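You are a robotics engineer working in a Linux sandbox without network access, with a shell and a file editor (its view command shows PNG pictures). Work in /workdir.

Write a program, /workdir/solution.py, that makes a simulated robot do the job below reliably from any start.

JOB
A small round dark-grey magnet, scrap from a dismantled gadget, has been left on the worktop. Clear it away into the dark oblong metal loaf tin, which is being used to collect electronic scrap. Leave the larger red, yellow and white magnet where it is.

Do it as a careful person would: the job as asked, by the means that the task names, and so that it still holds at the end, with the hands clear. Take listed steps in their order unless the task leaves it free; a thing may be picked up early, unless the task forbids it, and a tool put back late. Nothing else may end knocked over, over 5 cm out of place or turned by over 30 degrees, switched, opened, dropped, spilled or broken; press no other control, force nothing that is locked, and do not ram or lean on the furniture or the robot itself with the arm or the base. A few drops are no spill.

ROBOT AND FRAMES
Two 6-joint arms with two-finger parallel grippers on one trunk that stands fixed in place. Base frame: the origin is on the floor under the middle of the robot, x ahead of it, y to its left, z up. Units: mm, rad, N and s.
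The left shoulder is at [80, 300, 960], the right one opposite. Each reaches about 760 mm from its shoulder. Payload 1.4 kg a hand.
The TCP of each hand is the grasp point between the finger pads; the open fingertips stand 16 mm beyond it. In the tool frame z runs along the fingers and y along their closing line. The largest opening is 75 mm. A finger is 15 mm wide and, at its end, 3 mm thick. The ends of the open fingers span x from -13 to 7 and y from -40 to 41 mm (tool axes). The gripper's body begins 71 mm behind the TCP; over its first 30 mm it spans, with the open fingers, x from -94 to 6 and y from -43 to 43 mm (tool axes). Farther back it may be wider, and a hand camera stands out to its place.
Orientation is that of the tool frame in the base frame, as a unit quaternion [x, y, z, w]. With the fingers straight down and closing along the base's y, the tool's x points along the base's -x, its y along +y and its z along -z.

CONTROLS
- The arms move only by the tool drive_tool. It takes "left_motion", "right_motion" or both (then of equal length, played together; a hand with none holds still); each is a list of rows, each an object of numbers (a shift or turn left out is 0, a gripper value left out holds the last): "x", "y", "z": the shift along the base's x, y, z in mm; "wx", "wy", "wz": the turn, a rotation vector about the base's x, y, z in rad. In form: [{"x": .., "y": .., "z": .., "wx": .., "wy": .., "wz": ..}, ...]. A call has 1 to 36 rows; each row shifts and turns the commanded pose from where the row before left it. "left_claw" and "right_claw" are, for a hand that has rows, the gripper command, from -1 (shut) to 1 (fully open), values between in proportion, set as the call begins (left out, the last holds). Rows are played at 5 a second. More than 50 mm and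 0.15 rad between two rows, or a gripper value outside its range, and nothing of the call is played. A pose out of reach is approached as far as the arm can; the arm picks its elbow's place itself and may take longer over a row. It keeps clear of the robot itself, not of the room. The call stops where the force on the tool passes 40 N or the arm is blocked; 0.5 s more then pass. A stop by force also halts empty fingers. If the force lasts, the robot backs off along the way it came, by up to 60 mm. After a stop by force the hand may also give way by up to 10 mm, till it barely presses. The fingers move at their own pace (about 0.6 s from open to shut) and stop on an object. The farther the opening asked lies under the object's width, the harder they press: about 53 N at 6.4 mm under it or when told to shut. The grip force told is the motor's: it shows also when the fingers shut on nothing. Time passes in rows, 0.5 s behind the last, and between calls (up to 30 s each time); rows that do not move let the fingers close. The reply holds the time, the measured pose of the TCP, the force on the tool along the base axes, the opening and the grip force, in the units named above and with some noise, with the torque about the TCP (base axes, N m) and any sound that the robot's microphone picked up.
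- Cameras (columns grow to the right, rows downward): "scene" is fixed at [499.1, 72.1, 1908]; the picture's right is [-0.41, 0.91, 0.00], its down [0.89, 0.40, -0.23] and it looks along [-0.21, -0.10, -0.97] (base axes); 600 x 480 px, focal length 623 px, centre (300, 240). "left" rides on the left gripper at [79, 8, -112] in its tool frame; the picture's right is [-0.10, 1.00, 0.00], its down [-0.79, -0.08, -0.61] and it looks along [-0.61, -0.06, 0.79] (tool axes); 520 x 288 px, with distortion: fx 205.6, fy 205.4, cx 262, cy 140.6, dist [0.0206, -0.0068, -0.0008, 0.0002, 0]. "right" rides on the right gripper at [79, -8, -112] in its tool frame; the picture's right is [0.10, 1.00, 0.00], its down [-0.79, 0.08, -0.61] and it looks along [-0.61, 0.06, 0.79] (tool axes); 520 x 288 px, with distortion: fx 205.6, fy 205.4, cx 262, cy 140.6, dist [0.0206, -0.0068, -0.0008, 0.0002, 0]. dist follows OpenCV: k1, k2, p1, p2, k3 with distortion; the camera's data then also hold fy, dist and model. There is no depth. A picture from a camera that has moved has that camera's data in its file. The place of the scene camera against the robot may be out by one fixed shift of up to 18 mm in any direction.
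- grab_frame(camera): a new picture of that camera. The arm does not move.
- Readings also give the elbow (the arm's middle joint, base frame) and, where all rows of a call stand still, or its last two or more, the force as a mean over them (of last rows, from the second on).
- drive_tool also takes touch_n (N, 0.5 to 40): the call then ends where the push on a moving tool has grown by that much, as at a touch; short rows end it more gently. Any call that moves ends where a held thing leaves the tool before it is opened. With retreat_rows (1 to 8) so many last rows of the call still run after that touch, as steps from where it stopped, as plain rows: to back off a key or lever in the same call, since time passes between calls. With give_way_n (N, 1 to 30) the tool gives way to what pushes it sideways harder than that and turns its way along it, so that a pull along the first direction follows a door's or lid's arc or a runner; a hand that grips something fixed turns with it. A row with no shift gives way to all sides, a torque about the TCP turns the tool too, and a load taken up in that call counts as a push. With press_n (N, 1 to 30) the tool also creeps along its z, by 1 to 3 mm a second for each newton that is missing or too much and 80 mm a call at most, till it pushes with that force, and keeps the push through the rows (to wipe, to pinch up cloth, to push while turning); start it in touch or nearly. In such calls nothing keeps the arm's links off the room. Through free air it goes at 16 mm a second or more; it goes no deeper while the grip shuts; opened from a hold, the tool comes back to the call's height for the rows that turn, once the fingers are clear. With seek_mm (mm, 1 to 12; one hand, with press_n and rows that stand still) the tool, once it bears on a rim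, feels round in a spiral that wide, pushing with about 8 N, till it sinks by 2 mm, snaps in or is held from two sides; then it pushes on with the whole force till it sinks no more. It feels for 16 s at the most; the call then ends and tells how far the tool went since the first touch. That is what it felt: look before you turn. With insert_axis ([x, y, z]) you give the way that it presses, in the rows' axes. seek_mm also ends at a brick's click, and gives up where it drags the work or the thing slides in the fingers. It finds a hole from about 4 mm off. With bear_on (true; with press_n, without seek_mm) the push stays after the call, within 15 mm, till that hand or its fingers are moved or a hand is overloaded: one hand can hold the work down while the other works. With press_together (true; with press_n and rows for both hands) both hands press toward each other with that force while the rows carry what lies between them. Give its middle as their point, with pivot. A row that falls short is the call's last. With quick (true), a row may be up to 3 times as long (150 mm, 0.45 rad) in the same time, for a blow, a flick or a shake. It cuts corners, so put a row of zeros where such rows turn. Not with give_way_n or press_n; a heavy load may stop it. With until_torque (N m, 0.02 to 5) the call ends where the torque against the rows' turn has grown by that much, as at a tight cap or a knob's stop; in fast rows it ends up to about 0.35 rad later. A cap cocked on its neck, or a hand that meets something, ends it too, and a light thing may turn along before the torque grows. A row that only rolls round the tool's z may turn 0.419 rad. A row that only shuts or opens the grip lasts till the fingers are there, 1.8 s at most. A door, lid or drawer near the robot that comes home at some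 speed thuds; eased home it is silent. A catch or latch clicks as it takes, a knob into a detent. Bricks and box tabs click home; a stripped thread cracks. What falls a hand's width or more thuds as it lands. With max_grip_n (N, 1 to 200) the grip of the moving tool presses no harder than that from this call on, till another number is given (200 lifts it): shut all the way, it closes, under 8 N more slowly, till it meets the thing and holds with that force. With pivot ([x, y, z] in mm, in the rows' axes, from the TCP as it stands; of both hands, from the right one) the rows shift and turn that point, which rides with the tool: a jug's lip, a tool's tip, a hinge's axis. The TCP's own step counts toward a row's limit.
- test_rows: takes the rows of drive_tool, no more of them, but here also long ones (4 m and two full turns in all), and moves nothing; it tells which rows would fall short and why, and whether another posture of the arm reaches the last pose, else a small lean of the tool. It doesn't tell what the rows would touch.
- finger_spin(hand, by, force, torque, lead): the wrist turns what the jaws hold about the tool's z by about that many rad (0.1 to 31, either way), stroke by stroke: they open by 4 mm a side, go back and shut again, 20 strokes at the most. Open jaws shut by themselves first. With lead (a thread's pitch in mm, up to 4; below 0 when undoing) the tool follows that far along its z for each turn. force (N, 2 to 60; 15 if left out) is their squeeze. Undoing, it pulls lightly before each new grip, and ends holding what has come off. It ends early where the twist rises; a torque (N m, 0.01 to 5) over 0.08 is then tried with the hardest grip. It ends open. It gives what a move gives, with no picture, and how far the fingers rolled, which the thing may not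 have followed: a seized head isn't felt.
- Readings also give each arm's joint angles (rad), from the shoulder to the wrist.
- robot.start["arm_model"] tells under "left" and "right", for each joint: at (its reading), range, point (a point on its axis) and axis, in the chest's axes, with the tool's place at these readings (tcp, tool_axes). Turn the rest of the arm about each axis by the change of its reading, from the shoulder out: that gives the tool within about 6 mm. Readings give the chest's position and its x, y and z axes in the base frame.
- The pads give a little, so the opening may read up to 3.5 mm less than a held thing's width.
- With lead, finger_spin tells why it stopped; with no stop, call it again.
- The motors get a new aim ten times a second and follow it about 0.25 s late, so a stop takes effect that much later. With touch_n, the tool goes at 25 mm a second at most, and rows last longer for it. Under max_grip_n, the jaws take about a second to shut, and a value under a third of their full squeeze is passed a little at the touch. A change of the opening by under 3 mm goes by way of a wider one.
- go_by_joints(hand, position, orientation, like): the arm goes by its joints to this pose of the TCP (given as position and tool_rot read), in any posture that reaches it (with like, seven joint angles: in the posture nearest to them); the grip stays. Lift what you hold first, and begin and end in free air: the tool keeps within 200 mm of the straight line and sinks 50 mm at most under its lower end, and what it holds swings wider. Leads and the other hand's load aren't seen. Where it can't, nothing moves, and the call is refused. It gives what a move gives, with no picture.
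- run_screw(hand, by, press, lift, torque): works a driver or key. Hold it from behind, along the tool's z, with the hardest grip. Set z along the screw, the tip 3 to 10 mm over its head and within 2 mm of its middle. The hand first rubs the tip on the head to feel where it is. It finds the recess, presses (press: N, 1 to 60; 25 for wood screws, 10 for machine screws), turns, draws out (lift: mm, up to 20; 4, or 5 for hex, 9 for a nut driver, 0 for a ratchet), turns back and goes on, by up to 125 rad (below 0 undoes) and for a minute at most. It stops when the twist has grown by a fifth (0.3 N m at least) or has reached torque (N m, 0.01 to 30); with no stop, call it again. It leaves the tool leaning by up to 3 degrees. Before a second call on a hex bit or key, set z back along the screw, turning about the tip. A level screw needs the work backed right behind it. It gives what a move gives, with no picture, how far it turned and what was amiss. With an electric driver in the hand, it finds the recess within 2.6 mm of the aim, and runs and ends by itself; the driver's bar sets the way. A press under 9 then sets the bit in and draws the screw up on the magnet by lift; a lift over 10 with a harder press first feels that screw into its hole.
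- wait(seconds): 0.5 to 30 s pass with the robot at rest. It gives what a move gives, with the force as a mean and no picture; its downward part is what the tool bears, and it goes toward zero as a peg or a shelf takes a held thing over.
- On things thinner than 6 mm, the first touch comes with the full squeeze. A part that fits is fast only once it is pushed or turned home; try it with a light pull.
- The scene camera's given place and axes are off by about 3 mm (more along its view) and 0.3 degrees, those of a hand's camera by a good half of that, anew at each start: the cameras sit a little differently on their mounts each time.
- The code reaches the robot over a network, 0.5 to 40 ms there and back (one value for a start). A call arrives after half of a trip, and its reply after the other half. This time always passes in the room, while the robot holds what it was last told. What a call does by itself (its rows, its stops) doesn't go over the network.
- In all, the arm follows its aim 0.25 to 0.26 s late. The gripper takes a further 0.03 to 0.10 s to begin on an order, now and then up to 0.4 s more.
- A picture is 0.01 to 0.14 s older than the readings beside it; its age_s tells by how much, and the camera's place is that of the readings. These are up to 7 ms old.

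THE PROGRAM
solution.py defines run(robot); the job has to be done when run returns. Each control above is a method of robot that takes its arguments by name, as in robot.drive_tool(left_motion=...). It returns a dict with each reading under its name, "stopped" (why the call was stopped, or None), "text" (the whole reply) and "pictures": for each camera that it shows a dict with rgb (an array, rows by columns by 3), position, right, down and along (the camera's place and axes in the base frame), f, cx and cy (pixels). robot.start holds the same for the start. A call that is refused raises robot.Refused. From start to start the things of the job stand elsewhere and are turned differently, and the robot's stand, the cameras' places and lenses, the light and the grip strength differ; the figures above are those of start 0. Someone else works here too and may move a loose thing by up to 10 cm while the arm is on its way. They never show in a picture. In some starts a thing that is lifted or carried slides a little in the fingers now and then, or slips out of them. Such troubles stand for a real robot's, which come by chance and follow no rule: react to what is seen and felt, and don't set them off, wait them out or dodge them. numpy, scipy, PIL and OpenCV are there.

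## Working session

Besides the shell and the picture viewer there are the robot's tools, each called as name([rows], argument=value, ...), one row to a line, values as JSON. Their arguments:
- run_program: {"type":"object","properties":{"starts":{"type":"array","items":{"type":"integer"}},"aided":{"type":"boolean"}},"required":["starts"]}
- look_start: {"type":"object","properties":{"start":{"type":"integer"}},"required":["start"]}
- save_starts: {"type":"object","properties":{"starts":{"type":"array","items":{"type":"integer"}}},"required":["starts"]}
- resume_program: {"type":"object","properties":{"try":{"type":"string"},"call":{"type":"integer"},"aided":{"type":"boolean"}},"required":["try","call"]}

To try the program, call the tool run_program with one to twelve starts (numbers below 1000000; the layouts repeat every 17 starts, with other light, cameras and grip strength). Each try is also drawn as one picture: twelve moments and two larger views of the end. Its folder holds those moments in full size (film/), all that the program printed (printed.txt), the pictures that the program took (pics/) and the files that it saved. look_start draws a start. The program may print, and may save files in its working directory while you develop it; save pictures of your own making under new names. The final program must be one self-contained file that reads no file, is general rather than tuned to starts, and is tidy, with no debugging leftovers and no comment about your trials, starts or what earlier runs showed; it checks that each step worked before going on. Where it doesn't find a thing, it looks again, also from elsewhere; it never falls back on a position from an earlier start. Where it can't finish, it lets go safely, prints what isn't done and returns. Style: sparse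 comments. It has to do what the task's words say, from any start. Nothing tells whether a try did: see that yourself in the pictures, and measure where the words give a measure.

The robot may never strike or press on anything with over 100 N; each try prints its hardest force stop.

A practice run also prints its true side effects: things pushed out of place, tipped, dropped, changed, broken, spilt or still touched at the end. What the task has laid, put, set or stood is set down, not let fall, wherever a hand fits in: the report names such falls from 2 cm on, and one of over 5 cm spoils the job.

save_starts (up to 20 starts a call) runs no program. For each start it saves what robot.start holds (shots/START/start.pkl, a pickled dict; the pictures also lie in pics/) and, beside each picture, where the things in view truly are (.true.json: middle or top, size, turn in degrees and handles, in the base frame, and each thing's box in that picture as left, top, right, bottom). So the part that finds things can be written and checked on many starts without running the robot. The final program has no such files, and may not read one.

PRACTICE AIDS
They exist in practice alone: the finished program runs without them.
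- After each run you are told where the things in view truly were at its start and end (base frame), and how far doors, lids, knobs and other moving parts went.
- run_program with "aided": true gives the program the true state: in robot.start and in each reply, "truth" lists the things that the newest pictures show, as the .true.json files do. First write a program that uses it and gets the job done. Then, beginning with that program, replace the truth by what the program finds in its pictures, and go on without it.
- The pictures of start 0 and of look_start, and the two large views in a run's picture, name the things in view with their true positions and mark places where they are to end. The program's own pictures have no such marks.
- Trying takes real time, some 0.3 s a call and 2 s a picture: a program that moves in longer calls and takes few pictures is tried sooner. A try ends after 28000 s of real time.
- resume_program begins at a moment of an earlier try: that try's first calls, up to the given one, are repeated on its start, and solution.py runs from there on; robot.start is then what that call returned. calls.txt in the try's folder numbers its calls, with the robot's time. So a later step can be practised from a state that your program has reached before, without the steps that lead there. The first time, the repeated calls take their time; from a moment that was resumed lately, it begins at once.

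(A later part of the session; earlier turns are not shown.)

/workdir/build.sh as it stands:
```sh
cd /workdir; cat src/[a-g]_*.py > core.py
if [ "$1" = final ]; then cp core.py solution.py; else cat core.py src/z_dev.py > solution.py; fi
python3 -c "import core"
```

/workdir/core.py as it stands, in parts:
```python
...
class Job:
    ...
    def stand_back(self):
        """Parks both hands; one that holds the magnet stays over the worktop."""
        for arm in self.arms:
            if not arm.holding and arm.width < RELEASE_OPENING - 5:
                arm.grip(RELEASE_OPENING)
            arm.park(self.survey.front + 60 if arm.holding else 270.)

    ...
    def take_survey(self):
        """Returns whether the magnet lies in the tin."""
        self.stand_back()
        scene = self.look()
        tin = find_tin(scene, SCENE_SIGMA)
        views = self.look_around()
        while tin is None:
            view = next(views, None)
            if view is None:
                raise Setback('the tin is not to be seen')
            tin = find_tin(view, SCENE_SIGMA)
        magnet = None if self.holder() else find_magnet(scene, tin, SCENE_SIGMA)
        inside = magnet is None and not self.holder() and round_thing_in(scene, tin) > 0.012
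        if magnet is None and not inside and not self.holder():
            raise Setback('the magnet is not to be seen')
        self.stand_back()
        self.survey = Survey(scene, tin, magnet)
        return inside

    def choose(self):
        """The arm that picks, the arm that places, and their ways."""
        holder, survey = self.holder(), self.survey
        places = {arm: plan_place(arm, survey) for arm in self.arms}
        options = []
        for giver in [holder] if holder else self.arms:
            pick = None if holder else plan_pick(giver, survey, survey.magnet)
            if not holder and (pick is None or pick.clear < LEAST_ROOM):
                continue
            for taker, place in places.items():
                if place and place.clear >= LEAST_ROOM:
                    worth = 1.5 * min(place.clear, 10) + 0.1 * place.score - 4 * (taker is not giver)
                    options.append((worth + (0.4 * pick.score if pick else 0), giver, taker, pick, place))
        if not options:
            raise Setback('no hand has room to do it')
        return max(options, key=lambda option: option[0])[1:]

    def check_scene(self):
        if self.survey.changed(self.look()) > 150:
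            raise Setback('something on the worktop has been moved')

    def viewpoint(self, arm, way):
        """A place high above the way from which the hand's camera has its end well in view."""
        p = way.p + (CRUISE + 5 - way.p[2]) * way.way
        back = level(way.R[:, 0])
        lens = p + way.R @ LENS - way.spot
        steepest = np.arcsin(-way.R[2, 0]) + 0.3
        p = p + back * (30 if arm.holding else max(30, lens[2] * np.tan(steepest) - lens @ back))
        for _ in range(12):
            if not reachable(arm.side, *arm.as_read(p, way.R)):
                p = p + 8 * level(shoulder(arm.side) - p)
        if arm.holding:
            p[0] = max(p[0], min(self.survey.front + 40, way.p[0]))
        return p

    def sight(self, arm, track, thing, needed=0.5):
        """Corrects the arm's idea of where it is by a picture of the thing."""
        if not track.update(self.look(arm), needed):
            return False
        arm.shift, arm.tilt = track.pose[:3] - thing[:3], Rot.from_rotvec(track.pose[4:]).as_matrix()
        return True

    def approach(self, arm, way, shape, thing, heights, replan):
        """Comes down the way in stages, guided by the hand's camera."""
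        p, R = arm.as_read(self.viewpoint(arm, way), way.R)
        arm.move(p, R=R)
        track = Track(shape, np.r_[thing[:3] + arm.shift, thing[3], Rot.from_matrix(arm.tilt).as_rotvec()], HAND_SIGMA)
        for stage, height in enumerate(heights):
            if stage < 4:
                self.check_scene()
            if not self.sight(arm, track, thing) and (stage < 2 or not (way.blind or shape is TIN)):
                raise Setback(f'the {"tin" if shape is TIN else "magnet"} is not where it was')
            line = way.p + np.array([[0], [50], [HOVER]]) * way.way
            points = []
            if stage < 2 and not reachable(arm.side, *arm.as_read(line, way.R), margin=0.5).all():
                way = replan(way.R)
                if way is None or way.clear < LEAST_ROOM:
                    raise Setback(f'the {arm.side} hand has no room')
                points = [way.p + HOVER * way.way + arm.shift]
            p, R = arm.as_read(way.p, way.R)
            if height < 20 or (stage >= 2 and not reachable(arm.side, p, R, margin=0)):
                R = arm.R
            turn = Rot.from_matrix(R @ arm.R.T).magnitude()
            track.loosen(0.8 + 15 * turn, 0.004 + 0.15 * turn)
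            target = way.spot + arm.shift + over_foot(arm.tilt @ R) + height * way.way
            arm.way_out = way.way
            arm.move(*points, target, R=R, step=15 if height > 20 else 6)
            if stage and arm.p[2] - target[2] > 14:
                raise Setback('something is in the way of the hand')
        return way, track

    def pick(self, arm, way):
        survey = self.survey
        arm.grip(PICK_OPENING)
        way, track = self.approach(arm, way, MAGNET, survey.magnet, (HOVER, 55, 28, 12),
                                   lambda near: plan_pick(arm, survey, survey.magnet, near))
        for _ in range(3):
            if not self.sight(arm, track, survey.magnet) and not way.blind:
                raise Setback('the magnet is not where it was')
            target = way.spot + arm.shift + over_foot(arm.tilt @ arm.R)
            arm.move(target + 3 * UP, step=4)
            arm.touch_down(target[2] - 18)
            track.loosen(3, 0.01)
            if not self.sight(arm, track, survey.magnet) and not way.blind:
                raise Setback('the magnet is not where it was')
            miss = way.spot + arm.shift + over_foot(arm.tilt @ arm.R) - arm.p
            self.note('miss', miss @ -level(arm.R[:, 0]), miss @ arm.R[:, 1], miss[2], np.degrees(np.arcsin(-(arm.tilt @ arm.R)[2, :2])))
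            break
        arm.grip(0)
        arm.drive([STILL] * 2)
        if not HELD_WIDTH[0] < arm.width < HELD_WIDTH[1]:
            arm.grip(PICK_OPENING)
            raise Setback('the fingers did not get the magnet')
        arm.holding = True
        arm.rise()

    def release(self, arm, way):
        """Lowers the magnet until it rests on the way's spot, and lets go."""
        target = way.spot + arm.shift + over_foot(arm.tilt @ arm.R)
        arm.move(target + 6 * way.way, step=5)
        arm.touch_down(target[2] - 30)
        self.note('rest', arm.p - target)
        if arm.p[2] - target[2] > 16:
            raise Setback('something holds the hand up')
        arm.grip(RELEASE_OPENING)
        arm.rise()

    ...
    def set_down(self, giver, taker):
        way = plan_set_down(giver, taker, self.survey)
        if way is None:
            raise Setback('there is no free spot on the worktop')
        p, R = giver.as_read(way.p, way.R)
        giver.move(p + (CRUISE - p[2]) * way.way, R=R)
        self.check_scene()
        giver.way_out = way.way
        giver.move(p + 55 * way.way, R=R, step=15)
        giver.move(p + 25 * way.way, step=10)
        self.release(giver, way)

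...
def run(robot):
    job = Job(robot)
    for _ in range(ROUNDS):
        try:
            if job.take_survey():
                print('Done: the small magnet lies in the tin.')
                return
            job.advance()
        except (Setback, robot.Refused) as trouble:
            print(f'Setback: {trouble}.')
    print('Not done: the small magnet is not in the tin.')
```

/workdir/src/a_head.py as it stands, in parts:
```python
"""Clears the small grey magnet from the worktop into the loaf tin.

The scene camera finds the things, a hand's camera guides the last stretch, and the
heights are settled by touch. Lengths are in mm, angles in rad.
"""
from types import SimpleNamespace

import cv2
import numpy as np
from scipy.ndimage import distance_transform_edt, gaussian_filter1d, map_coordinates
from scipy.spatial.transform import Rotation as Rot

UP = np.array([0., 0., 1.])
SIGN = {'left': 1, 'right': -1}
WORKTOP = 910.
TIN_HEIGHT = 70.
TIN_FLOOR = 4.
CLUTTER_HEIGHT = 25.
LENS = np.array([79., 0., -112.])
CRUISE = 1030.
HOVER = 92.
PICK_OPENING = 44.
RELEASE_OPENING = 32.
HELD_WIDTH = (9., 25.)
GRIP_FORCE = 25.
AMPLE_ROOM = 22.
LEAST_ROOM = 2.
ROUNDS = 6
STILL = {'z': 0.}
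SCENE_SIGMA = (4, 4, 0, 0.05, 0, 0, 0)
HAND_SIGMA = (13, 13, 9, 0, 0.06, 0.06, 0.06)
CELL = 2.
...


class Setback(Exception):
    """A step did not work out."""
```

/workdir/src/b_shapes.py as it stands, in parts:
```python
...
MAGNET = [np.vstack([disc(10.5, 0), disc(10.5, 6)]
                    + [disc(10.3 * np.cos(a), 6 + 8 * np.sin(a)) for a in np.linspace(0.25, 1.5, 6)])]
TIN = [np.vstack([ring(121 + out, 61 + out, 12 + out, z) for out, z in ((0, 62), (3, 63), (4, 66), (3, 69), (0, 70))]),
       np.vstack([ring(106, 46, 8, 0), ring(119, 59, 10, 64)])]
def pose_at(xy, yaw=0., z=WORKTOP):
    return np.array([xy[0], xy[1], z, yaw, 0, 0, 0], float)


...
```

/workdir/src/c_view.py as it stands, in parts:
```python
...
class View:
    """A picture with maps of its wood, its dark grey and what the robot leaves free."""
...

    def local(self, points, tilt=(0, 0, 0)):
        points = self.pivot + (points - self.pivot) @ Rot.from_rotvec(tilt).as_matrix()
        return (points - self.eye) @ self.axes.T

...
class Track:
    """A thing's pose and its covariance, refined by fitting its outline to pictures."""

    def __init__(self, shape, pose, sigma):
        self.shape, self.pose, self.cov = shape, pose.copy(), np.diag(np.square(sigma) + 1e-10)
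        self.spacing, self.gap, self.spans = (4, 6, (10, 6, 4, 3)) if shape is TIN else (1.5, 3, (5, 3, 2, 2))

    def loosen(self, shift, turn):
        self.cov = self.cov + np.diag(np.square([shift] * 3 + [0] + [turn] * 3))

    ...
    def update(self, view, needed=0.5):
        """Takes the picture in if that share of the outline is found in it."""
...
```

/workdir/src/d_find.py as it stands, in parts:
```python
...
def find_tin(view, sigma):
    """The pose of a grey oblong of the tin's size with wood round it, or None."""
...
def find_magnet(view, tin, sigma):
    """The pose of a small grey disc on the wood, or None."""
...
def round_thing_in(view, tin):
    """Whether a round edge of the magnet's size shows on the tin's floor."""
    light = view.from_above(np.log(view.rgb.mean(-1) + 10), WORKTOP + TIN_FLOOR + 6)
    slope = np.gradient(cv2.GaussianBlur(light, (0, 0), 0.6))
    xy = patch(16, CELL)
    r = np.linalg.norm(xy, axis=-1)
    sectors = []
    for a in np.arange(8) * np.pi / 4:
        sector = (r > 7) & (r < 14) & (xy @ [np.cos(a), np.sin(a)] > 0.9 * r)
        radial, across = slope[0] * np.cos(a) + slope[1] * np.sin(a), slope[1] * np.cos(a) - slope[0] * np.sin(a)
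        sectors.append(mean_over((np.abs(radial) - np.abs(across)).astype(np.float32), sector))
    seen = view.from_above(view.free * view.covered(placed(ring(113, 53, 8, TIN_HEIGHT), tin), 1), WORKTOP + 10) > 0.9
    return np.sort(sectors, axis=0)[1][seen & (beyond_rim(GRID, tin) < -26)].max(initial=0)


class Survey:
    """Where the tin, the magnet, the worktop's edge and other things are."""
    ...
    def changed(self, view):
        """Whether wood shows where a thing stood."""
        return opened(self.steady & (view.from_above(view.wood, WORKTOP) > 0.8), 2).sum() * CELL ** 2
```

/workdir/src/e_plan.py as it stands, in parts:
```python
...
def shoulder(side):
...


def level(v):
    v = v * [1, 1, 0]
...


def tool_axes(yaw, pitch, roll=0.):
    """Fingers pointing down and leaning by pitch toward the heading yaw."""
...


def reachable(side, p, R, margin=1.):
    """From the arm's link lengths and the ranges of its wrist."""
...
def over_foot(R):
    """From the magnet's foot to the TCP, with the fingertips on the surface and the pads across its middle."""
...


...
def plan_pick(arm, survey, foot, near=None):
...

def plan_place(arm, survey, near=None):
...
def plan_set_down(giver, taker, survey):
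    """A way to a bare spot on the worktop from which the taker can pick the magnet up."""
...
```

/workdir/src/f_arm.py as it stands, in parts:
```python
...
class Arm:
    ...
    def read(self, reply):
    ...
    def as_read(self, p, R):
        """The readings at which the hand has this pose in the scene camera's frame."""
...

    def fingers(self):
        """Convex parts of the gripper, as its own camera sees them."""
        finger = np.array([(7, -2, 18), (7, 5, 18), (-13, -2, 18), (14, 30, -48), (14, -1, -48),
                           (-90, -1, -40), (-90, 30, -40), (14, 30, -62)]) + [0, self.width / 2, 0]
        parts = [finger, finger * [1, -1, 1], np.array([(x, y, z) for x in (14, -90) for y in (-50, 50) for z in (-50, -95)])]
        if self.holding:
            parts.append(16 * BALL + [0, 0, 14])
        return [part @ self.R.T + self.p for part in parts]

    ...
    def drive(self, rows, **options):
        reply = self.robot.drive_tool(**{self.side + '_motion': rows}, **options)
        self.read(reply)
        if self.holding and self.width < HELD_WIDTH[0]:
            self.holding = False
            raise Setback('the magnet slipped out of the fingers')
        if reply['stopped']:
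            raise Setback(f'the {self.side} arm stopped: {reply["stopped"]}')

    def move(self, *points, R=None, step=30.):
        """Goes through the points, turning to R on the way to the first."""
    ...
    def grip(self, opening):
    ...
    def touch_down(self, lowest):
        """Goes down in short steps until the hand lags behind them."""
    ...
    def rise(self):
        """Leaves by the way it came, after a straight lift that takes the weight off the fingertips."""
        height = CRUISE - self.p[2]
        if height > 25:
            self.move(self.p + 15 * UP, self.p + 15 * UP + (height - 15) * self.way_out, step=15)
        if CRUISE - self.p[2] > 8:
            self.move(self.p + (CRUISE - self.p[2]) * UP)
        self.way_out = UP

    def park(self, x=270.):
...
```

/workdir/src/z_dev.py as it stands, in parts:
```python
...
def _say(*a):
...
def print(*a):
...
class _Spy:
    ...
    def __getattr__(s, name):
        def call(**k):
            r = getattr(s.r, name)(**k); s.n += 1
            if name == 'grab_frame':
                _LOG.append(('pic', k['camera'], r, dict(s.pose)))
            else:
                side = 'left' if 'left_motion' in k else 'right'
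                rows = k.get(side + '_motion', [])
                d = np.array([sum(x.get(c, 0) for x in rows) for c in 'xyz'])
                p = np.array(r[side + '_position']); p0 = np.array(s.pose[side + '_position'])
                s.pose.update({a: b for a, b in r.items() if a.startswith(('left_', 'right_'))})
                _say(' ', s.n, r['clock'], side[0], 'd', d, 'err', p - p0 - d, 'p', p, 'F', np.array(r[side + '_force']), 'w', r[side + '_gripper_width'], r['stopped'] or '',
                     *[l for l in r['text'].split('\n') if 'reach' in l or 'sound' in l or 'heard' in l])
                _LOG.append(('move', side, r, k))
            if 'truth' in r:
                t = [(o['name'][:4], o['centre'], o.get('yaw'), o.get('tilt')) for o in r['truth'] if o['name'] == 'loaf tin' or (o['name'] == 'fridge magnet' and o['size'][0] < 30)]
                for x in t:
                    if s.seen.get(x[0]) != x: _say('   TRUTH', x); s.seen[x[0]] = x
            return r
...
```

```bash
cd /workdir && python3 - <<'EOF'
def sub(p,a,b):
    s=open(p).read();assert s.count(a)==1,(p,a,s.count(a));open(p,'w').write(s.replace(a,b))
f='src/f_arm.py'
sub(f,"""        self.read(reply)
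        if self.holding""","""        self.read(reply)
        if reply['stopped']:
            self.read(self.robot.wait(seconds=1))
        if self.holding""")
sub(f,'''        """Leaves by the way it came, after a straight lift that takes the weight off the fingertips."""
        height = CRUISE - self.p[2]
        if height > 25:
            self.move(self.p + 15 * UP, self.p + 15 * UP + (height - 15) * self.way_out, step=15)
        if CRUISE - self.p[2] > 8:
            self.move(self.p + (CRUISE - self.p[2]) * UP)
        self.way_out = UP
''','''        """Leaves by the way it came, after a straight lift that takes up the joints' friction."""
        if self.p[2] < WORKTOP + 50:
            self.move(self.p + 28 * UP, step=7)
        for _ in range(2):
            if self.p[2] < CRUISE - 12:
                self.move(self.p + (CRUISE - self.p[2]) * self.way_out, step=15)
        self.way_out = UP
''')
f='src/c_view.py'
sub(f,'''    def local(self, points''','''    def align(self, seen, known):
        """Moves the camera so that a thing seen at one pose comes to lie at its known one."""
        tilt = Rot.from_rotvec(seen[4:]).as_matrix()
        self.eye = self.pivot + tilt @ (self.eye - self.pivot) - (seen - known)[:3]
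        self.axes = self.axes @ tilt.T

    def local(self, points''')
f='src/d_find.py'
sub(f,'''    """Whether a round edge of the magnet's size shows on the tin's floor."""''','''    """How strongly a round edge of the magnet's size shows on the tin's floor."""''')
sub(f,'''        """Whether wood shows where a thing stood."""''','''        """The area in which wood shows where a thing stood."""''')
EOF
cat > src/g_job.py <<'EOF'
# The job

class Job:
    def __init__(self, robot):
        self.robot = robot
        self.arms = [Arm(robot, side) for side in SIGN]
        self.survey = None

    def holder(self):
        return next((arm for arm in self.arms if arm.holding), None)

    def look(self, arm=None):
        camera = arm.side if arm else 'scene'
        return View(self.robot.grab_frame(camera=camera)['pictures'][camera], self.arms, arm)

    def stand_back(self):
        """Parks both hands; one that holds the magnet stays over the worktop."""
        for arm in self.arms:
            if not arm.holding and arm.width < RELEASE_OPENING - 5:
                arm.grip(RELEASE_OPENING)
            arm.park(self.survey.front + 60 if arm.holding else 270.)

    def views(self, scene):
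        """The scene camera's picture, then pictures of the worktop from the free hands."""
        yield scene
        for arm in self.arms:
            if not arm.holding:
                side = SIGN[arm.side]
                for x, y, yaw in LOOKOUTS:
                    arm.move(np.array([x, side * y, 1070.]), R=tool_axes(side * yaw, 0.4))
                    yield self.look(arm)
                arm.park()

    def locate_tin(self, scene):
        for view in self.views(scene):
            tin = find_tin(view, SCENE_SIGMA if view is scene else LOOKOUT_SIGMA)
            if tin is not None:
                return pose_at(tin, tin[3])
        raise Setback('the tin is not to be seen')

    def locate_magnet(self, scene, tin):
        """Its pose on the worktop, or None if it lies in the tin."""
        for view in self.views(scene):
            aligned = view is scene
            if not aligned:
                track = Track(TIN, tin, HAND_SIGMA)
                aligned = track.update(view)
                view.align(track.pose, tin)
            magnet = find_magnet(view, tin, SCENE_SIGMA if view is scene else LOOKOUT_SIGMA)
            if magnet is not None:
                return pose_at(magnet)
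            if aligned and round_thing_in(view, tin) > ROUND_EDGE:
                return None
        raise Setback('the magnet is not to be seen')

    def take_survey(self):
        """Returns whether the job is done."""
        self.stand_back()
        scene = self.look()
        tin = self.locate_tin(scene)
        self.stand_back()
        magnet = None if self.holder() else self.locate_magnet(scene, tin)
        self.stand_back()
        self.survey = Survey(scene, tin, magnet)
        return magnet is None and not self.holder()

    def choose(self):
        """The arm that picks, the arm that places, and their ways."""
        holder, survey = self.holder(), self.survey
        places = {arm: plan_place(arm, survey) for arm in self.arms}
        options = []
        for giver in [holder] if holder else self.arms:
            pick = None if holder else plan_pick(giver, survey, survey.magnet)
            if not holder and (pick is None or pick.clear < LEAST_ROOM):
                continue
            for taker, place in places.items():
                if place and place.clear >= LEAST_ROOM:
                    worth = 1.5 * min(place.clear, 10) + 0.1 * place.score - 4 * (taker is not giver)
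                    options.append((worth + (0.4 * pick.score if pick else 0), giver, taker, pick, place))
        if not options:
            raise Setback('no hand has room to do it')
        return max(options, key=lambda option: option[0])[1:]

    def check_scene(self):
        if self.survey.changed(self.look()) > 150:
            raise Setback('something on the worktop has been moved')

    def viewpoint(self, arm, way):
        """A place high above the way from which the hand's camera has its end well in view."""
        p = way.p + (CRUISE + 5 - way.p[2]) * way.way
        back = level(way.R[:, 0])
        lens = p + way.R @ LENS - way.spot
        steepest = np.arcsin(-way.R[2, 0]) + 0.3
        p = p + back * (30 if arm.holding else max(30, lens[2] * np.tan(steepest) - lens @ back))
        for _ in range(12):
            if not reachable(arm.side, *arm.as_read(p, way.R)):
                p = p + 8 * level(shoulder(arm.side) - p)
        if arm.holding:
            p[0] = max(p[0], min(self.survey.front + 40, way.p[0]))
        return p

    def sight(self, arm, track, thing, may_be_hidden):
        """Corrects the arm's idea of where it is by a picture of the thing."""
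        if track.update(self.look(arm)):
            arm.shift, arm.tilt = track.pose[:3] - thing[:3], Rot.from_rotvec(track.pose[4:]).as_matrix()
        elif not may_be_hidden:
            arm.shift, arm.tilt = np.zeros(3), np.eye(3)
            raise Setback(f'the {"tin" if track.shape is TIN else "magnet"} is not where it was')

    def approach(self, arm, way, shape, thing, heights, replan):
        """Comes down the way in stages, guided by the hand's camera."""
        p, R = arm.as_read(self.viewpoint(arm, way), way.R)
        arm.move(p, R=R)
        track = Track(shape, np.r_[thing[:3] + arm.shift, thing[3], Rot.from_matrix(arm.tilt).as_rotvec()], HAND_SIGMA)
        for stage, height in enumerate(heights):
            high = stage < 2
            self.check_scene()
            self.sight(arm, track, thing, not high and (way.blind or shape is TIN))
            detour = []
            line = way.p + np.array([[0], [50], [HOVER]]) * way.way
            if high and not reachable(arm.side, *arm.as_read(line, way.R), margin=0.5).all():
                way = replan(way.R)
                if way is None or way.clear < LEAST_ROOM:
                    raise Setback(f'the {arm.side} hand has no room')
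                detour = [way.p + HOVER * way.way + arm.shift]
            p, R = arm.as_read(way.p, way.R)
            if not high and (height < 25 or not reachable(arm.side, p, R, margin=0)):
                R = arm.R
            turn = Rot.from_matrix(R @ arm.R.T).magnitude()
            track.loosen(0.8 + 15 * turn, 0.004 + 0.15 * turn)
            target = arm.aim(way.spot, R) + height * way.way
            arm.way_out = way.way
            arm.move(*detour, target, R=R, step=15 if height > 25 else 6)
            if stage and arm.p[2] - target[2] > 16:
                raise Setback('something is in the way of the hand')
        return way, track

    def pick(self, arm, way):
        survey = self.survey
        arm.grip(PICK_OPENING)
        way, track = self.approach(arm, way, MAGNET, survey.magnet, (HOVER, 55, 30, 15),
                                   lambda near: plan_pick(arm, survey, survey.magnet, near))
        self.sight(arm, track, survey.magnet, way.blind)
        lead = np.zeros(3)
        for _ in range(3):
            target = arm.aim(way.spot, arm.R)
            arm.move(target + lead + 5 * way.way, step=4)
            arm.touch_down(target[2] - 18)
            track.loosen(2, 0.01)
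            self.sight(arm, track, survey.magnet, way.blind)
            miss = arm.aim(way.spot, arm.R) - arm.p
            self.note('miss', miss @ -level(arm.R[:, 0]), miss @ arm.R[:, 1], miss[2], np.degrees(np.arcsin(-(arm.tilt @ arm.R)[2, :2])))
            if abs(miss @ level(arm.R[:, 0])) < 5 and abs(miss @ arm.R[:, 1]) < 8 and miss[2] > -9:
                break
            lead += 0.7 * miss * [1, 1, 0]
            arm.move(arm.p + 38 * UP, step=7)
        else:
            raise Setback('the fingers do not get round the magnet')
        arm.grip(0)
        arm.drive([STILL] * 2)
        if not HELD_WIDTH[0] < arm.width < HELD_WIDTH[1]:
            arm.grip(PICK_OPENING)
            raise Setback('the fingers did not get the magnet')
        arm.holding = True
        arm.rise()

    def release(self, arm, way):
        """Lowers the magnet until it rests on the way's spot, and lets go."""
        target = arm.aim(way.spot, arm.R)
        arm.move(target + 8 * way.way, step=5)
        arm.touch_down(target[2] - 30)
        self.note('rest', arm.p - target)
        if arm.p[2] - target[2] > 18:
            raise Setback('something holds the hand up')
        arm.grip(RELEASE_OPENING)
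        if arm.width < RELEASE_OPENING - 5:
            raise Setback('the fingers did not open')
        arm.rise()

    def place(self, arm, way):
        survey = self.survey
        way, _ = self.approach(arm, way, TIN, survey.tin, (HOVER, 62, 40, 22), lambda near: plan_place(arm, survey, near))
        self.release(arm, way)

    def set_down(self, giver, taker):
        way = plan_set_down(giver, taker, self.survey)
        if way is None:
            raise Setback('there is no free spot on the worktop')
        p, R = giver.as_read(way.p, way.R)
        giver.move(p + (CRUISE - p[2]) * way.way, R=R)
        self.check_scene()
        giver.way_out = way.way
        giver.move(p + 60 * way.way, R=R, step=15)
        giver.move(p + 28 * way.way, step=10)
        self.release(giver, way)

    def advance(self):
        """Takes the magnet to the tin, or to where the other hand can take it there."""
        giver, taker, pick, place = self.choose()
        if pick:
            self.pick(giver, pick)
        if giver is taker:
            self.place(giver, place)
        else:
            self.set_down(giver, taker)

    def give_up(self):
        """Leaves the magnet on the worktop and the hands clear."""
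        for _ in range(3):
            try:
                if self.holder():
                    self.take_survey()
                    self.set_down(self.holder(), self.holder())
                self.stand_back()
                return
            except (Setback, self.robot.Refused) as trouble:
                print(f'Setback: {trouble}.')

    def note(self, *a):
        pass


def run(robot):
    job = Job(robot)
    for rounds_left in range(ROUNDS, -1, -1):
        try:
            if job.take_survey():
                print('Done: the small magnet lies in the tin.')
                return
            if rounds_left:
                job.advance()
        except (Setback, robot.Refused) as trouble:
            print(f'Setback: {trouble}.')
    job.give_up()
    print('Not done: the small magnet has not been seen in the tin.')
EOF
python3 - <<'EOF'
def sub(p,a,b):
    s=open(p).read();assert s.count(a)==1,(p,a,s.count(a));open(p,'w').write(s.replace(a,b))
sub('src/f_arm.py','''    def fingers(self):''','''    def aim(self, foot, R):
        """The position to be read with the fingers round a magnet at this foot."""
        return foot + self.shift + over_foot(self.tilt @ R)

    def fingers(self):''')
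sub('src/a_head.py','''ROUNDS = 6
''','''ROUNDS = 8
ROUND_EDGE = 0.012
LOOKOUTS = ((400, 320, -0.2), (380, 80, -0.3), (540, 300, -1.1), (480, 60, 0.4))
''')
sub('src/a_head.py','''HAND_SIGMA =''','''LOOKOUT_SIGMA = (10, 10, 3, 0.1, 0.01, 0.01, 0)
HAND_SIGMA =''')
sub('src/z_dev.py',"""                side = 'left' if 'left_motion' in k else 'right'
""","""                side = 'left' if 'left_motion' in k else 'right'
                if name == 'wait': _say('  wait', r['left_gripper_width'], r['right_gripper_width']); return r
""")
EOF
sh build.sh; cat > rep.sh <<'EOF'
for d in $(ls -d runs/$1_* | sort -t t -k3 -n); do echo "== $d"; grep -E "NOTE|##|changed|False|round|wait|Error|sound|heard" $d/out.txt | cut -c1-${2:-130}; done
EOF
```

```text
(no output)
```

run_program(starts=[0,1,2,3,4,5,6,8,9,10,15,16])

```text
start 0: the program ran to its end; ended at 58 s after 50 calls; force stops 0; side effects: none; picture: runs/006_start0/film.png
truly, at the start (base frame, mm): fridge magnet middle [388.0, -70.0, 916.0], turned 9.0 degrees; loaf tin middle [389.0, 141.0, 945.0], turned 90.0 degrees; dish cloth middle [499.0, 509.0, 911.0]; fridge magnet middle [500.0, -230.0, 916.0], turned -180.0 degrees; sponge middle [660.0, 210.0, 926.0]; left top drawer middle [522.0, -585.0, 761.0], slid to 0.0 (shut 0.0, open 420.0)
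truly, at the end (base frame, mm): fridge magnet middle [404.0, 100.0, 920.0], turned -24.0 degrees; loaf tin middle [386.0, 140.0, 945.0], turned 89.0 degrees; dish cloth middle [499.0, 509.0, 911.0]; fridge magnet middle [500.0, -230.0, 916.0], turned -180.0 degrees; left top drawer middle [522.0, -585.0, 761.0], slid to 0.0 (shut 0.0, open 420.0); coaster middle [660.0, -320.0, 913.0], turned -180.0 degrees
truly, parts that move: left top drawer slides from 0 (shut) to 420 (open) mm: 0 at the start, 0 to 0 on the way, 0 at the end
Done: the small magnet lies in the tin.

start 1: the program ran to its end; ended at 72 s after 58 calls; force stops 0; side effects: none; picture: runs/006_start1/film.png
truly, at the start (base frame, mm): fridge magnet middle [582.0, -154.0, 916.0], turned 1.0 degrees; loaf tin middle [475.0, 152.0, 945.0], turned 68.0 degrees; fridge magnet middle [550.0, -230.0, 916.0], turned -180.0 degrees; dish cloth middle [549.0, 509.0, 911.0]; sponge middle [710.0, 210.0, 926.0]; coaster middle [710.0, -320.0, 913.0], turned -180.0 degrees; left top drawer middle [572.0, -585.0, 761.0], slid to 0.0 (shut 0.0, open 420.0)
truly, at the end (base frame, mm): fridge magnet middle [456.0, 110.0, 920.0], turned 51.0 degrees; loaf tin middle [475.0, 152.0, 945.0], turned 69.0 degrees; dish cloth middle [549.0, 509.0, 911.0]; fridge magnet middle [550.0, -230.0, 916.0], turned -180.0 degrees
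truly, parts that move: left top drawer slides from 0 (shut) to 420 (open) mm: 0 at the start, 0 to 0 on the way, 0 at the end; kitchen scale tare button slides from 0 (shut) to 2 (open) mm: -0 at the start, -0 to -0 on the way, -0 at the end
Done: the small magnet lies in the tin.

start 2: the program ran to its end; ended at 69 s after 55 calls; force stops 0; side effects: none; picture: runs/006_start2/film.png
truly, at the start (base frame, mm): fridge magnet middle [621.0, -175.0, 916.0], turned 103.0 degrees; loaf tin middle [532.0, 103.0, 945.0], turned 78.0 degrees; fridge magnet middle [600.0, -230.0, 916.0], turned -180.0 degrees; dish cloth middle [599.0, 509.0, 911.0]; left top drawer middle [622.0, -585.0, 761.0], slid to 0.0 (shut 0.0, open 420.0)
truly, at the end (base frame, mm): fridge magnet middle [550.0, 69.0, 920.0], turned 51.0 degrees; loaf tin middle [532.0, 103.0, 945.0], turned 78.0 degrees; dish cloth middle [599.0, 509.0, 911.0]; fridge magnet middle [600.0, -230.0, 916.0], turned -180.0 degrees
truly, parts that move: left top drawer slides from 0 (shut) to 420 (open) mm: 0 at the start, 0 to 0 on the way, 0 at the end
Done: the small magnet lies in the tin.

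start 3: the program ran to its end; ended at 78 s after 61 calls; force stops 0; side effects: none; picture: runs/006_start3/film.png
truly, at the start (base frame, mm): fridge magnet middle [529.0, -52.0, 916.0], turned -175.0 degrees; loaf tin middle [485.0, 127.0, 945.0], turned -108.0 degrees; fridge magnet middle [550.0, -280.0, 916.0], turned -180.0 degrees; dish cloth middle [549.0, 459.0, 911.0]; sponge middle [710.0, 160.0, 926.0]; coaster middle [710.0, -370.0, 913.0], turned -180.0 degrees
truly, at the end (base frame, mm): fridge magnet middle [495.0, 92.0, 920.0], turned 104.0 degrees; loaf tin middle [485.0, 127.0, 945.0], turned -108.0 degrees; dish cloth middle [549.0, 459.0, 911.0]; fridge magnet middle [550.0, -280.0, 916.0], turned -180.0 degrees
Setback: the magnet is not where it was.
Done: the small magnet lies in the tin.

start 4: the program ran to its end; ended at 130 s after 100 calls; force stops 0; side effects: none; picture: runs/006_start4/film.png
truly, at the start (base frame, mm): fridge magnet middle [646.0, -82.0, 916.0], turned -137.0 degrees; loaf tin middle [553.0, 211.0, 945.0], turned -85.0 degrees; fridge magnet middle [600.0, -230.0, 916.0], turned -180.0 degrees; dish cloth middle [599.0, 509.0, 911.0]; left top drawer middle [622.0, -585.0, 761.0], slid to 0.0 (shut 0.0, open 420.0)
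truly, at the end (base frame, mm): fridge magnet middle [571.0, 175.0, 920.0], turned -75.0 degrees; loaf tin middle [553.0, 211.0, 945.0], turned -85.0 degrees; dish cloth middle [599.0, 509.0, 911.0]; fridge magnet middle [600.0, -230.0, 916.0], turned -180.0 degrees
truly, parts that move: left top drawer slides from 0 (shut) to 420 (open) mm: 0 at the start, 0 to 0 on the way, 0 at the end; kitchen scale tare button slides from 0 (shut) to 2 (open) mm: -0 at the start, -0 to -0 on the way, -0 at the end
Setback: no hand has room to do it.
Setback: no hand has room to do it.
Setback: no hand has room to do it.
Setback: no hand has room to do it.
Setback: no hand has room to do it.
Setback: no hand has room to do it.
Done: the small magnet lies in the tin.

start 5: the program ran to its end; ended at 69 s after 54 calls; force stops 0; side effects: none; picture: runs/006_start5/film.png
truly, at the start (base frame, mm): fridge magnet middle [592.0, -130.0, 916.0], turned 124.0 degrees; loaf tin middle [459.0, 174.0, 945.0], turned 20.0 degrees; fridge magnet middle [550.0, -230.0, 916.0], turned -180.0 degrees; dish cloth middle [549.0, 509.0, 911.0]; coaster middle [710.0, -320.0, 913.0], turned -180.0 degrees
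truly, at the end (base frame, mm): fridge magnet middle [416.0, 156.0, 920.0], turned 126.0 degrees; loaf tin middle [459.0, 173.0, 945.0], turned 20.0 degrees; dish cloth middle [549.0, 509.0, 911.0]; fridge magnet middle [550.0, -230.0, 916.0], turned -180.0 degrees
truly, parts that move: kitchen scale tare button slides from 0 (shut) to 2 (open) mm: -0 at the start, -0 to -0 on the way, -0 at the end
Done: the small magnet lies in the tin.

start 6: the program ran to its end; ended at 69 s after 56 calls; force stops 0; side effects: none; picture: runs/006_start6/film.png
truly, at the start (base frame, mm): fridge magnet middle [473.0, -171.0, 916.0], turned -31.0 degrees; loaf tin middle [514.0, -32.0, 945.0], turned 18.0 degrees; fridge magnet middle [550.0, -230.0, 916.0], turned -180.0 degrees; dish cloth middle [549.0, 509.0, 911.0]; sponge middle [710.0, 210.0, 926.0]
truly, at the end (base frame, mm): fridge magnet middle [481.0, -26.0, 920.0], turned -6.0 degrees; loaf tin middle [513.0, -33.0, 945.0], turned 18.0 degrees; dish cloth middle [549.0, 509.0, 911.0]; fridge magnet middle [550.0, -230.0, 916.0], turned -180.0 degrees
Done: the small magnet lies in the tin.

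start 8: the program ran to its end; ended at 54 s after 50 calls; force stops 0; side effects: none; picture: runs/006_start8/film.png
truly, at the start (base frame, mm): fridge magnet middle [412.0, -200.0, 916.0], turned 46.0 degrees; loaf tin middle [574.0, 15.0, 945.0], turned 2.0 degrees; dish cloth middle [499.0, 459.0, 911.0]; fridge magnet middle [500.0, -280.0, 916.0], turned -180.0 degrees; sponge middle [660.0, 160.0, 926.0]; left top drawer middle [522.0, -635.0, 761.0], slid to 0.0 (shut 0.0, open 420.0)
truly, at the end (base frame, mm): fridge magnet middle [542.0, 37.0, 920.0], turned 110.0 degrees; loaf tin middle [574.0, 15.0, 945.0], turned 2.0 degrees; dish cloth middle [499.0, 459.0, 911.0]; fridge magnet middle [500.0, -280.0, 916.0], turned -180.0 degrees; teaspoon middle [660.0, -530.0, 917.0], turned -165.0 degrees; coaster middle [660.0, -370.0, 913.0], turned -180.0 degrees; left top drawer middle [522.0, -635.0, 761.0], slid to 0.0 (shut 0.0, open 420.0)
truly, parts that move: left top drawer slides from 0 (shut) to 420 (open) mm: 0 at the start, 0 to 0 on the way, 0 at the end
Done: the small magnet lies in the tin.

start 9: the program ran to its end; ended at 90 s after 64 calls; force stops 0; side effects: none; picture: runs/006_start9/film.png
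truly, at the start (base frame, mm): fridge magnet middle [521.0, -119.0, 916.0], turned -169.0 degrees; loaf tin middle [512.0, 90.0, 945.0], turned -110.0 degrees; fridge magnet middle [600.0, -180.0, 916.0], turned -180.0 degrees; dish cloth middle [599.0, 559.0, 911.0]; left top drawer middle [622.0, -535.0, 761.0], slid to 0.0 (shut 0.0, open 420.0)
truly, at the end (base frame, mm): fridge magnet middle [525.0, 57.0, 920.0], turned 177.0 degrees; loaf tin middle [512.0, 90.0, 945.0], turned -110.0 degrees; dish cloth middle [599.0, 559.0, 911.0]; fridge magnet middle [600.0, -180.0, 916.0], turned -180.0 degrees
truly, parts that move: left top drawer slides from 0 (shut) to 420 (open) mm: 0 at the start, 0 to 0 on the way, 0 at the end
Setback: no hand has room to do it.
Setback: no hand has room to do it.
Setback: no hand has room to do it.
Setback: no hand has room to do it.
Setback: no hand has room to do it.
Setback: no hand has room to do it.
Setback: no hand has room to do it.
Not done: the small magnet has not been seen in the tin.

start 10: the program ran to its end; ended at 56 s after 49 calls; force stops 0; side effects: none; picture: runs/006_start10/film.png
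truly, at the start (base frame, mm): fridge magnet middle [478.0, 22.0, 916.0], turned 112.0 degrees; loaf tin middle [400.0, 238.0, 945.0], turned 0.0 degrees; fridge magnet middle [500.0, -180.0, 916.0], turned -180.0 degrees; dish cloth middle [499.0, 559.0, 911.0]; coaster middle [660.0, -270.0, 913.0], turned -180.0 degrees; left top drawer middle [522.0, -535.0, 761.0], slid to 0.0 (shut 0.0, open 420.0)
truly, at the end (base frame, mm): fridge magnet middle [377.0, 224.0, 920.0], turned 57.0 degrees; loaf tin middle [400.0, 238.0, 945.0], turned 0.0 degrees; dish cloth middle [499.0, 559.0, 911.0]; fridge magnet middle [500.0, -180.0, 916.0], turned -180.0 degrees; teaspoon middle [660.0, -430.0, 917.0], turned -165.0 degrees; left top drawer middle [522.0, -535.0, 761.0], slid to 0.0 (shut 0.0, open 420.0)
truly, parts that move: left top drawer slides from 0 (shut) to 420 (open) mm: 0 at the start, 0 to 0 on the way, 0 at the end
Done: the small magnet lies in the tin.

start 15: the program ran to its end; ended at 149 s after 108 calls; force stops 0; side effects: none; picture: runs/006_start15/film.png
truly, at the start (base frame, mm): fridge magnet middle [619.0, -101.0, 916.0], turned -132.0 degrees; loaf tin middle [515.0, 177.0, 945.0], turned -109.0 degrees; fridge magnet middle [600.0, -230.0, 916.0], turned -180.0 degrees; dish cloth middle [599.0, 509.0, 911.0]; left top drawer middle [622.0, -585.0, 761.0], slid to 0.0 (shut 0.0, open 420.0)
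truly, at the end (base frame, mm): fridge magnet middle [506.0, 58.0, 920.0], turned 142.0 degrees; loaf tin middle [494.0, 92.0, 945.0], turned -111.0 degrees; dish cloth middle [599.0, 509.0, 911.0]; fridge magnet middle [600.0, -230.0, 916.0], turned -180.0 degrees
truly, parts that move: left top drawer slides from 0 (shut) to 420 (open) mm: 0 at the start, 0 to 0 on the way, 0 at the end
Setback: something on the worktop has been moved.
Setback: something on the worktop has been moved.
Done: the small magnet lies in the tin.

start 16: the program ran to its end; ended at 101 s after 64 calls; force stops 0; side effects: none; picture: runs/006_start16/film.png
truly, at the start (base frame, mm): fridge magnet middle [627.0, -52.0, 916.0], turned -107.0 degrees; loaf tin middle [466.0, 66.0, 945.0], turned -58.0 degrees; fridge magnet middle [550.0, -280.0, 916.0], turned -180.0 degrees; dish cloth middle [549.0, 459.0, 911.0]; sponge middle [710.0, 160.0, 926.0]; coaster middle [710.0, -370.0, 913.0], turned -180.0 degrees
truly, at the end (base frame, mm): fridge magnet middle [502.0, 24.0, 920.0], turned -119.0 degrees; loaf tin middle [466.0, 66.0, 945.0], turned -58.0 degrees; dish cloth middle [549.0, 459.0, 911.0]; fridge magnet middle [550.0, -280.0, 916.0], turned -180.0 degrees
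Setback: no hand has room to do it.
Setback: no hand has room to do it.
Setback: no hand has room to do it.
Setback: no hand has room to do it.
Setback: no hand has room to do it.
Setback: no hand has room to do it.
Setback: no hand has room to do it.
Not done: the small magnet has not been seen in the tin.
```

```bash
cd /workdir && sh rep.sh 006 | grep -v "no hand" ; for s in 4 9 16; do echo; tail -n 22 runs/006_start$s/out.txt | grep -E "fit|round" | cut -c1-120; done
```

```text
== runs/006_start0
NOTE miss 1.73 -0.25 -2.73 [27.4 -0.1]
   fit tin False 0.40 [390.5 145.2 912.7] [89.7 -4.1 -2.5 -0.7] sd [1.5 1.2 1.5 0.  0.5 0.5 0.5]
   fit tin False 0.41 [390.5 145.2 912.7] [89.7 -4.1 -2.5 -0.7] sd [1.8 1.5 1.8 0.  0.6 0.6 0.6]
NOTE rest [ 0.1 -0.3  2.9]
   round 0.0652
## Done: the small magnet lies in the tin.
== runs/006_start1
NOTE miss 0.26 0.62 -0.81 [24.5  1.9]
NOTE rest [-1.3  0.4 -0.1]
   round 0.0390
## Done: the small magnet lies in the tin.
== runs/006_start2
NOTE miss 1.87 -0.76 -1.14 [45.1  0.5]
NOTE rest [2.1 1.1 2.9]
   round 0.0305
## Done: the small magnet lies in the tin.
== runs/006_start3
NOTE miss -0.55 -0.26 -3.22 [38.9  0.6]
   fit tin False 0.45 [487.9 134.  915.4] [72.3 -3.6  0.   0.2] sd [1.1 1.  1.  0.  0.3 0.4 0.4]
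NOTE rest [ 0.6 -0.1  5.3]
   fit mag False 0.17 [ 339.8 -400.7  915.4] [ 0.  -3.6  0.   0.2] sd [13.  13.   9.   0.   3.4  3.4  3.4]
## Setback: the magnet is not where it was.
   fit mag False 0.47 [ 340. -404.  910.] [0. 0. 0. 0.] sd [4.  4.  0.  2.9 0.  0.  0. ]
   round 0.0329
## Done: the small magnet lies in the tin.
== runs/006_start4
NOTE miss 2.09 1.23 -0.54 [39.2 -0.9]
NOTE rest [-1.3  0.1  0.3]
NOTE miss 0.48 1.07 -2.31 [28.   1.1]
NOTE rest [-1.   0.1  1.3]
   fit mag False 0.48 [ 698. -490.  910.] [0. 0. 0. 0.] sd [4.  4.  0.  2.9 0.  0.  0. ]
   fit mag False 0.27 [372. 502. 910.] [0. 0. 0. 0.] sd [4.  4.  0.  2.9 0.  0.  0. ]
   round 0.0262
## Done: the small magnet lies in the tin.
== runs/006_start5
NOTE miss 0.32 -0.22 -4.61 [31.3  0.4]
NOTE rest [0.2 0.1 3.5]
   round 0.0705
## Done: the small magnet lies in the tin.
== runs/006_start6
NOTE miss 1.35 -0.45 0.58 [36.3  0.1]
   fit tin False 0.36 [510.2 -27.5 913.4] [18.5 -1.  -0.3  1.8] sd [1.4 1.1 1.3 0.  0.5 0.4 0.6]
NOTE rest [0.6 1.3 1.5]
   round 0.0333
## Done: the small magnet lies in the tin.
== runs/006_start8
NOTE miss 1.60 0.57 -0.84 [27.5  0.8]
NOTE rest [ 0.1 -0.1  2.7]
   round 0.0303
## Done: the small magnet lies in the tin.
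== runs/006_start9
NOTE miss 0.02 -1.41 -2.40 [26.7 -1.5]
NOTE rest [2.8 1.5 3.8]
## Not done: the small magnet has not been seen in the tin.
== runs/006_start10
NOTE miss 0.97 -1.12 -2.65 [27.5  1.5]
   fit tin False 0.44 [402.2 231.1 908.8] [ 0.3 -0.2  0.8  3.2] sd [6.  4.  1.3 0.  1.3 1.1 1.9]
   fit tin False 0.38 [402.2 231.1 908.8] [ 0.3 -0.2  0.8  3.2] sd [6.1 4.2 1.7 0.  1.4 1.2 2. ]
NOTE rest [-2.1  0.3  2.4]
   round 0.0507
## Done: the small magnet lies in the tin.
== runs/006_start15
NOTE miss 2.81 -1.92 -0.71 [33.2 -0.1]
NOTE rest [ 3.7  2.5 -2.3]
   changed 13240.00
## Setback: something on the worktop has been moved.
   changed 136.00
NOTE miss 1.57 -0.92 -1.86 [29.8  1.3]
   changed 1016.00
## Setback: something on the worktop has been moved.
NOTE rest [ 0.6 -0.4  2.3]
   round 0.0361
## Done: the small magnet lies in the tin.
== runs/006_start16
NOTE miss 1.32 0.72 -1.40 [46.3 -0.4]
NOTE rest [-2.7 -0.9  4.4]
## Not done: the small magnet has not been seen in the tin.

   fit tin True 0.80 [538.3 202.7 910. ] [95.1 -0.  -0.  -0. ] sd [0.6 1.1 0.  0.5 0.  0.  0. ]
   fit mag True 0.59 [ 699.4 -489.4  910. ] [-0. -0.  0. -0.] sd [1.2 1.3 0.  2.8 0.  0.  0. ]
   fit tin True 0.73 [538.3 202.5 910. ] [95.1 -0.  -0.  -0. ] sd [0.6 1.1 0.  0.5 0.  0.  0. ]
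   fit mag True 0.63 [ 699.6 -489.   910. ] [-0. -0.  0. -0.] sd [1.1 1.2 0.  2.8 0.  0.  0. ]
   fit tin True 0.74 [538.3 202.5 910. ] [95.1 -0.  -0.  -0. ] sd [0.6 1.1 0.  0.5 0.  0.  0. ]
   fit mag False 0.48 [ 698. -490.  910.] [0. 0. 0. 0.] sd [4.  4.  0.  2.9 0.  0.  0. ]
   fit mag False 0.27 [372. 502. 910.] [0. 0. 0. 0.] sd [4.  4.  0.  2.9 0.  0.  0. ]
   round 0.0262

   fit tin True 1.00 [504.8  83.  910. ] [70.3 -0.  -0.   0. ] sd [0.3 0.4 0.  0.2 0.  0.  0. ]
   fit mag True 0.57 [ 696.5 -447.6  910. ] [ 0.  0. -0.  0.] sd [1.  1.1 0.  2.8 0.  0.  0. ]
   fit tin True 1.00 [504.8  83.  910. ] [70.3 -0.  -0.   0. ] sd [0.3 0.4 0.  0.2 0.  0.  0. ]
   fit mag True 0.60 [ 696.3 -447.7  910. ] [ 0.  0. -0.  0.] sd [1.  1.1 0.  2.8 0.  0.  0. ]
   fit tin True 1.00 [504.8  83.  910. ] [70.3 -0.  -0.   0. ] sd [0.3 0.4 0.  0.2 0.  0.  0. ]
   fit mag True 0.63 [ 696.3 -447.5  910. ] [ 0.  0. -0.  0.] sd [1.  1.2 0.  2.8 0.  0.  0. ]

   fit tin True 1.00 [459.8  68.6 910. ] [121.3  -0.   -0.   -0. ] sd [0.6 0.7 0.  0.4 0.  0.  0. ]
   fit mag True 0.68 [ 652.1 -533.5  910. ] [-0.  0.  0.  0.] sd [1.7 1.5 0.  2.8 0.  0.  0. ]
   fit tin True 1.00 [459.8  68.7 910. ] [121.3  -0.   -0.   -0. ] sd [0.6 0.7 0.  0.4 0.  0.  0. ]
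   fit mag True 0.59 [ 652.8 -534.   910. ] [0. 0. 0. 0.] sd [1.7 1.4 0.  2.8 0.  0.  0. ]
   fit tin True 1.00 [459.7  68.6 910. ] [121.3  -0.   -0.   -0. ] sd [0.6 0.7 0.  0.4 0.  0.  0. ]
   fit mag True 0.68 [ 652.2 -533.6  910. ] [-0.  0.  0.  0.] sd [1.7 1.5 0.  2.8 0.  0.  0. ]
```

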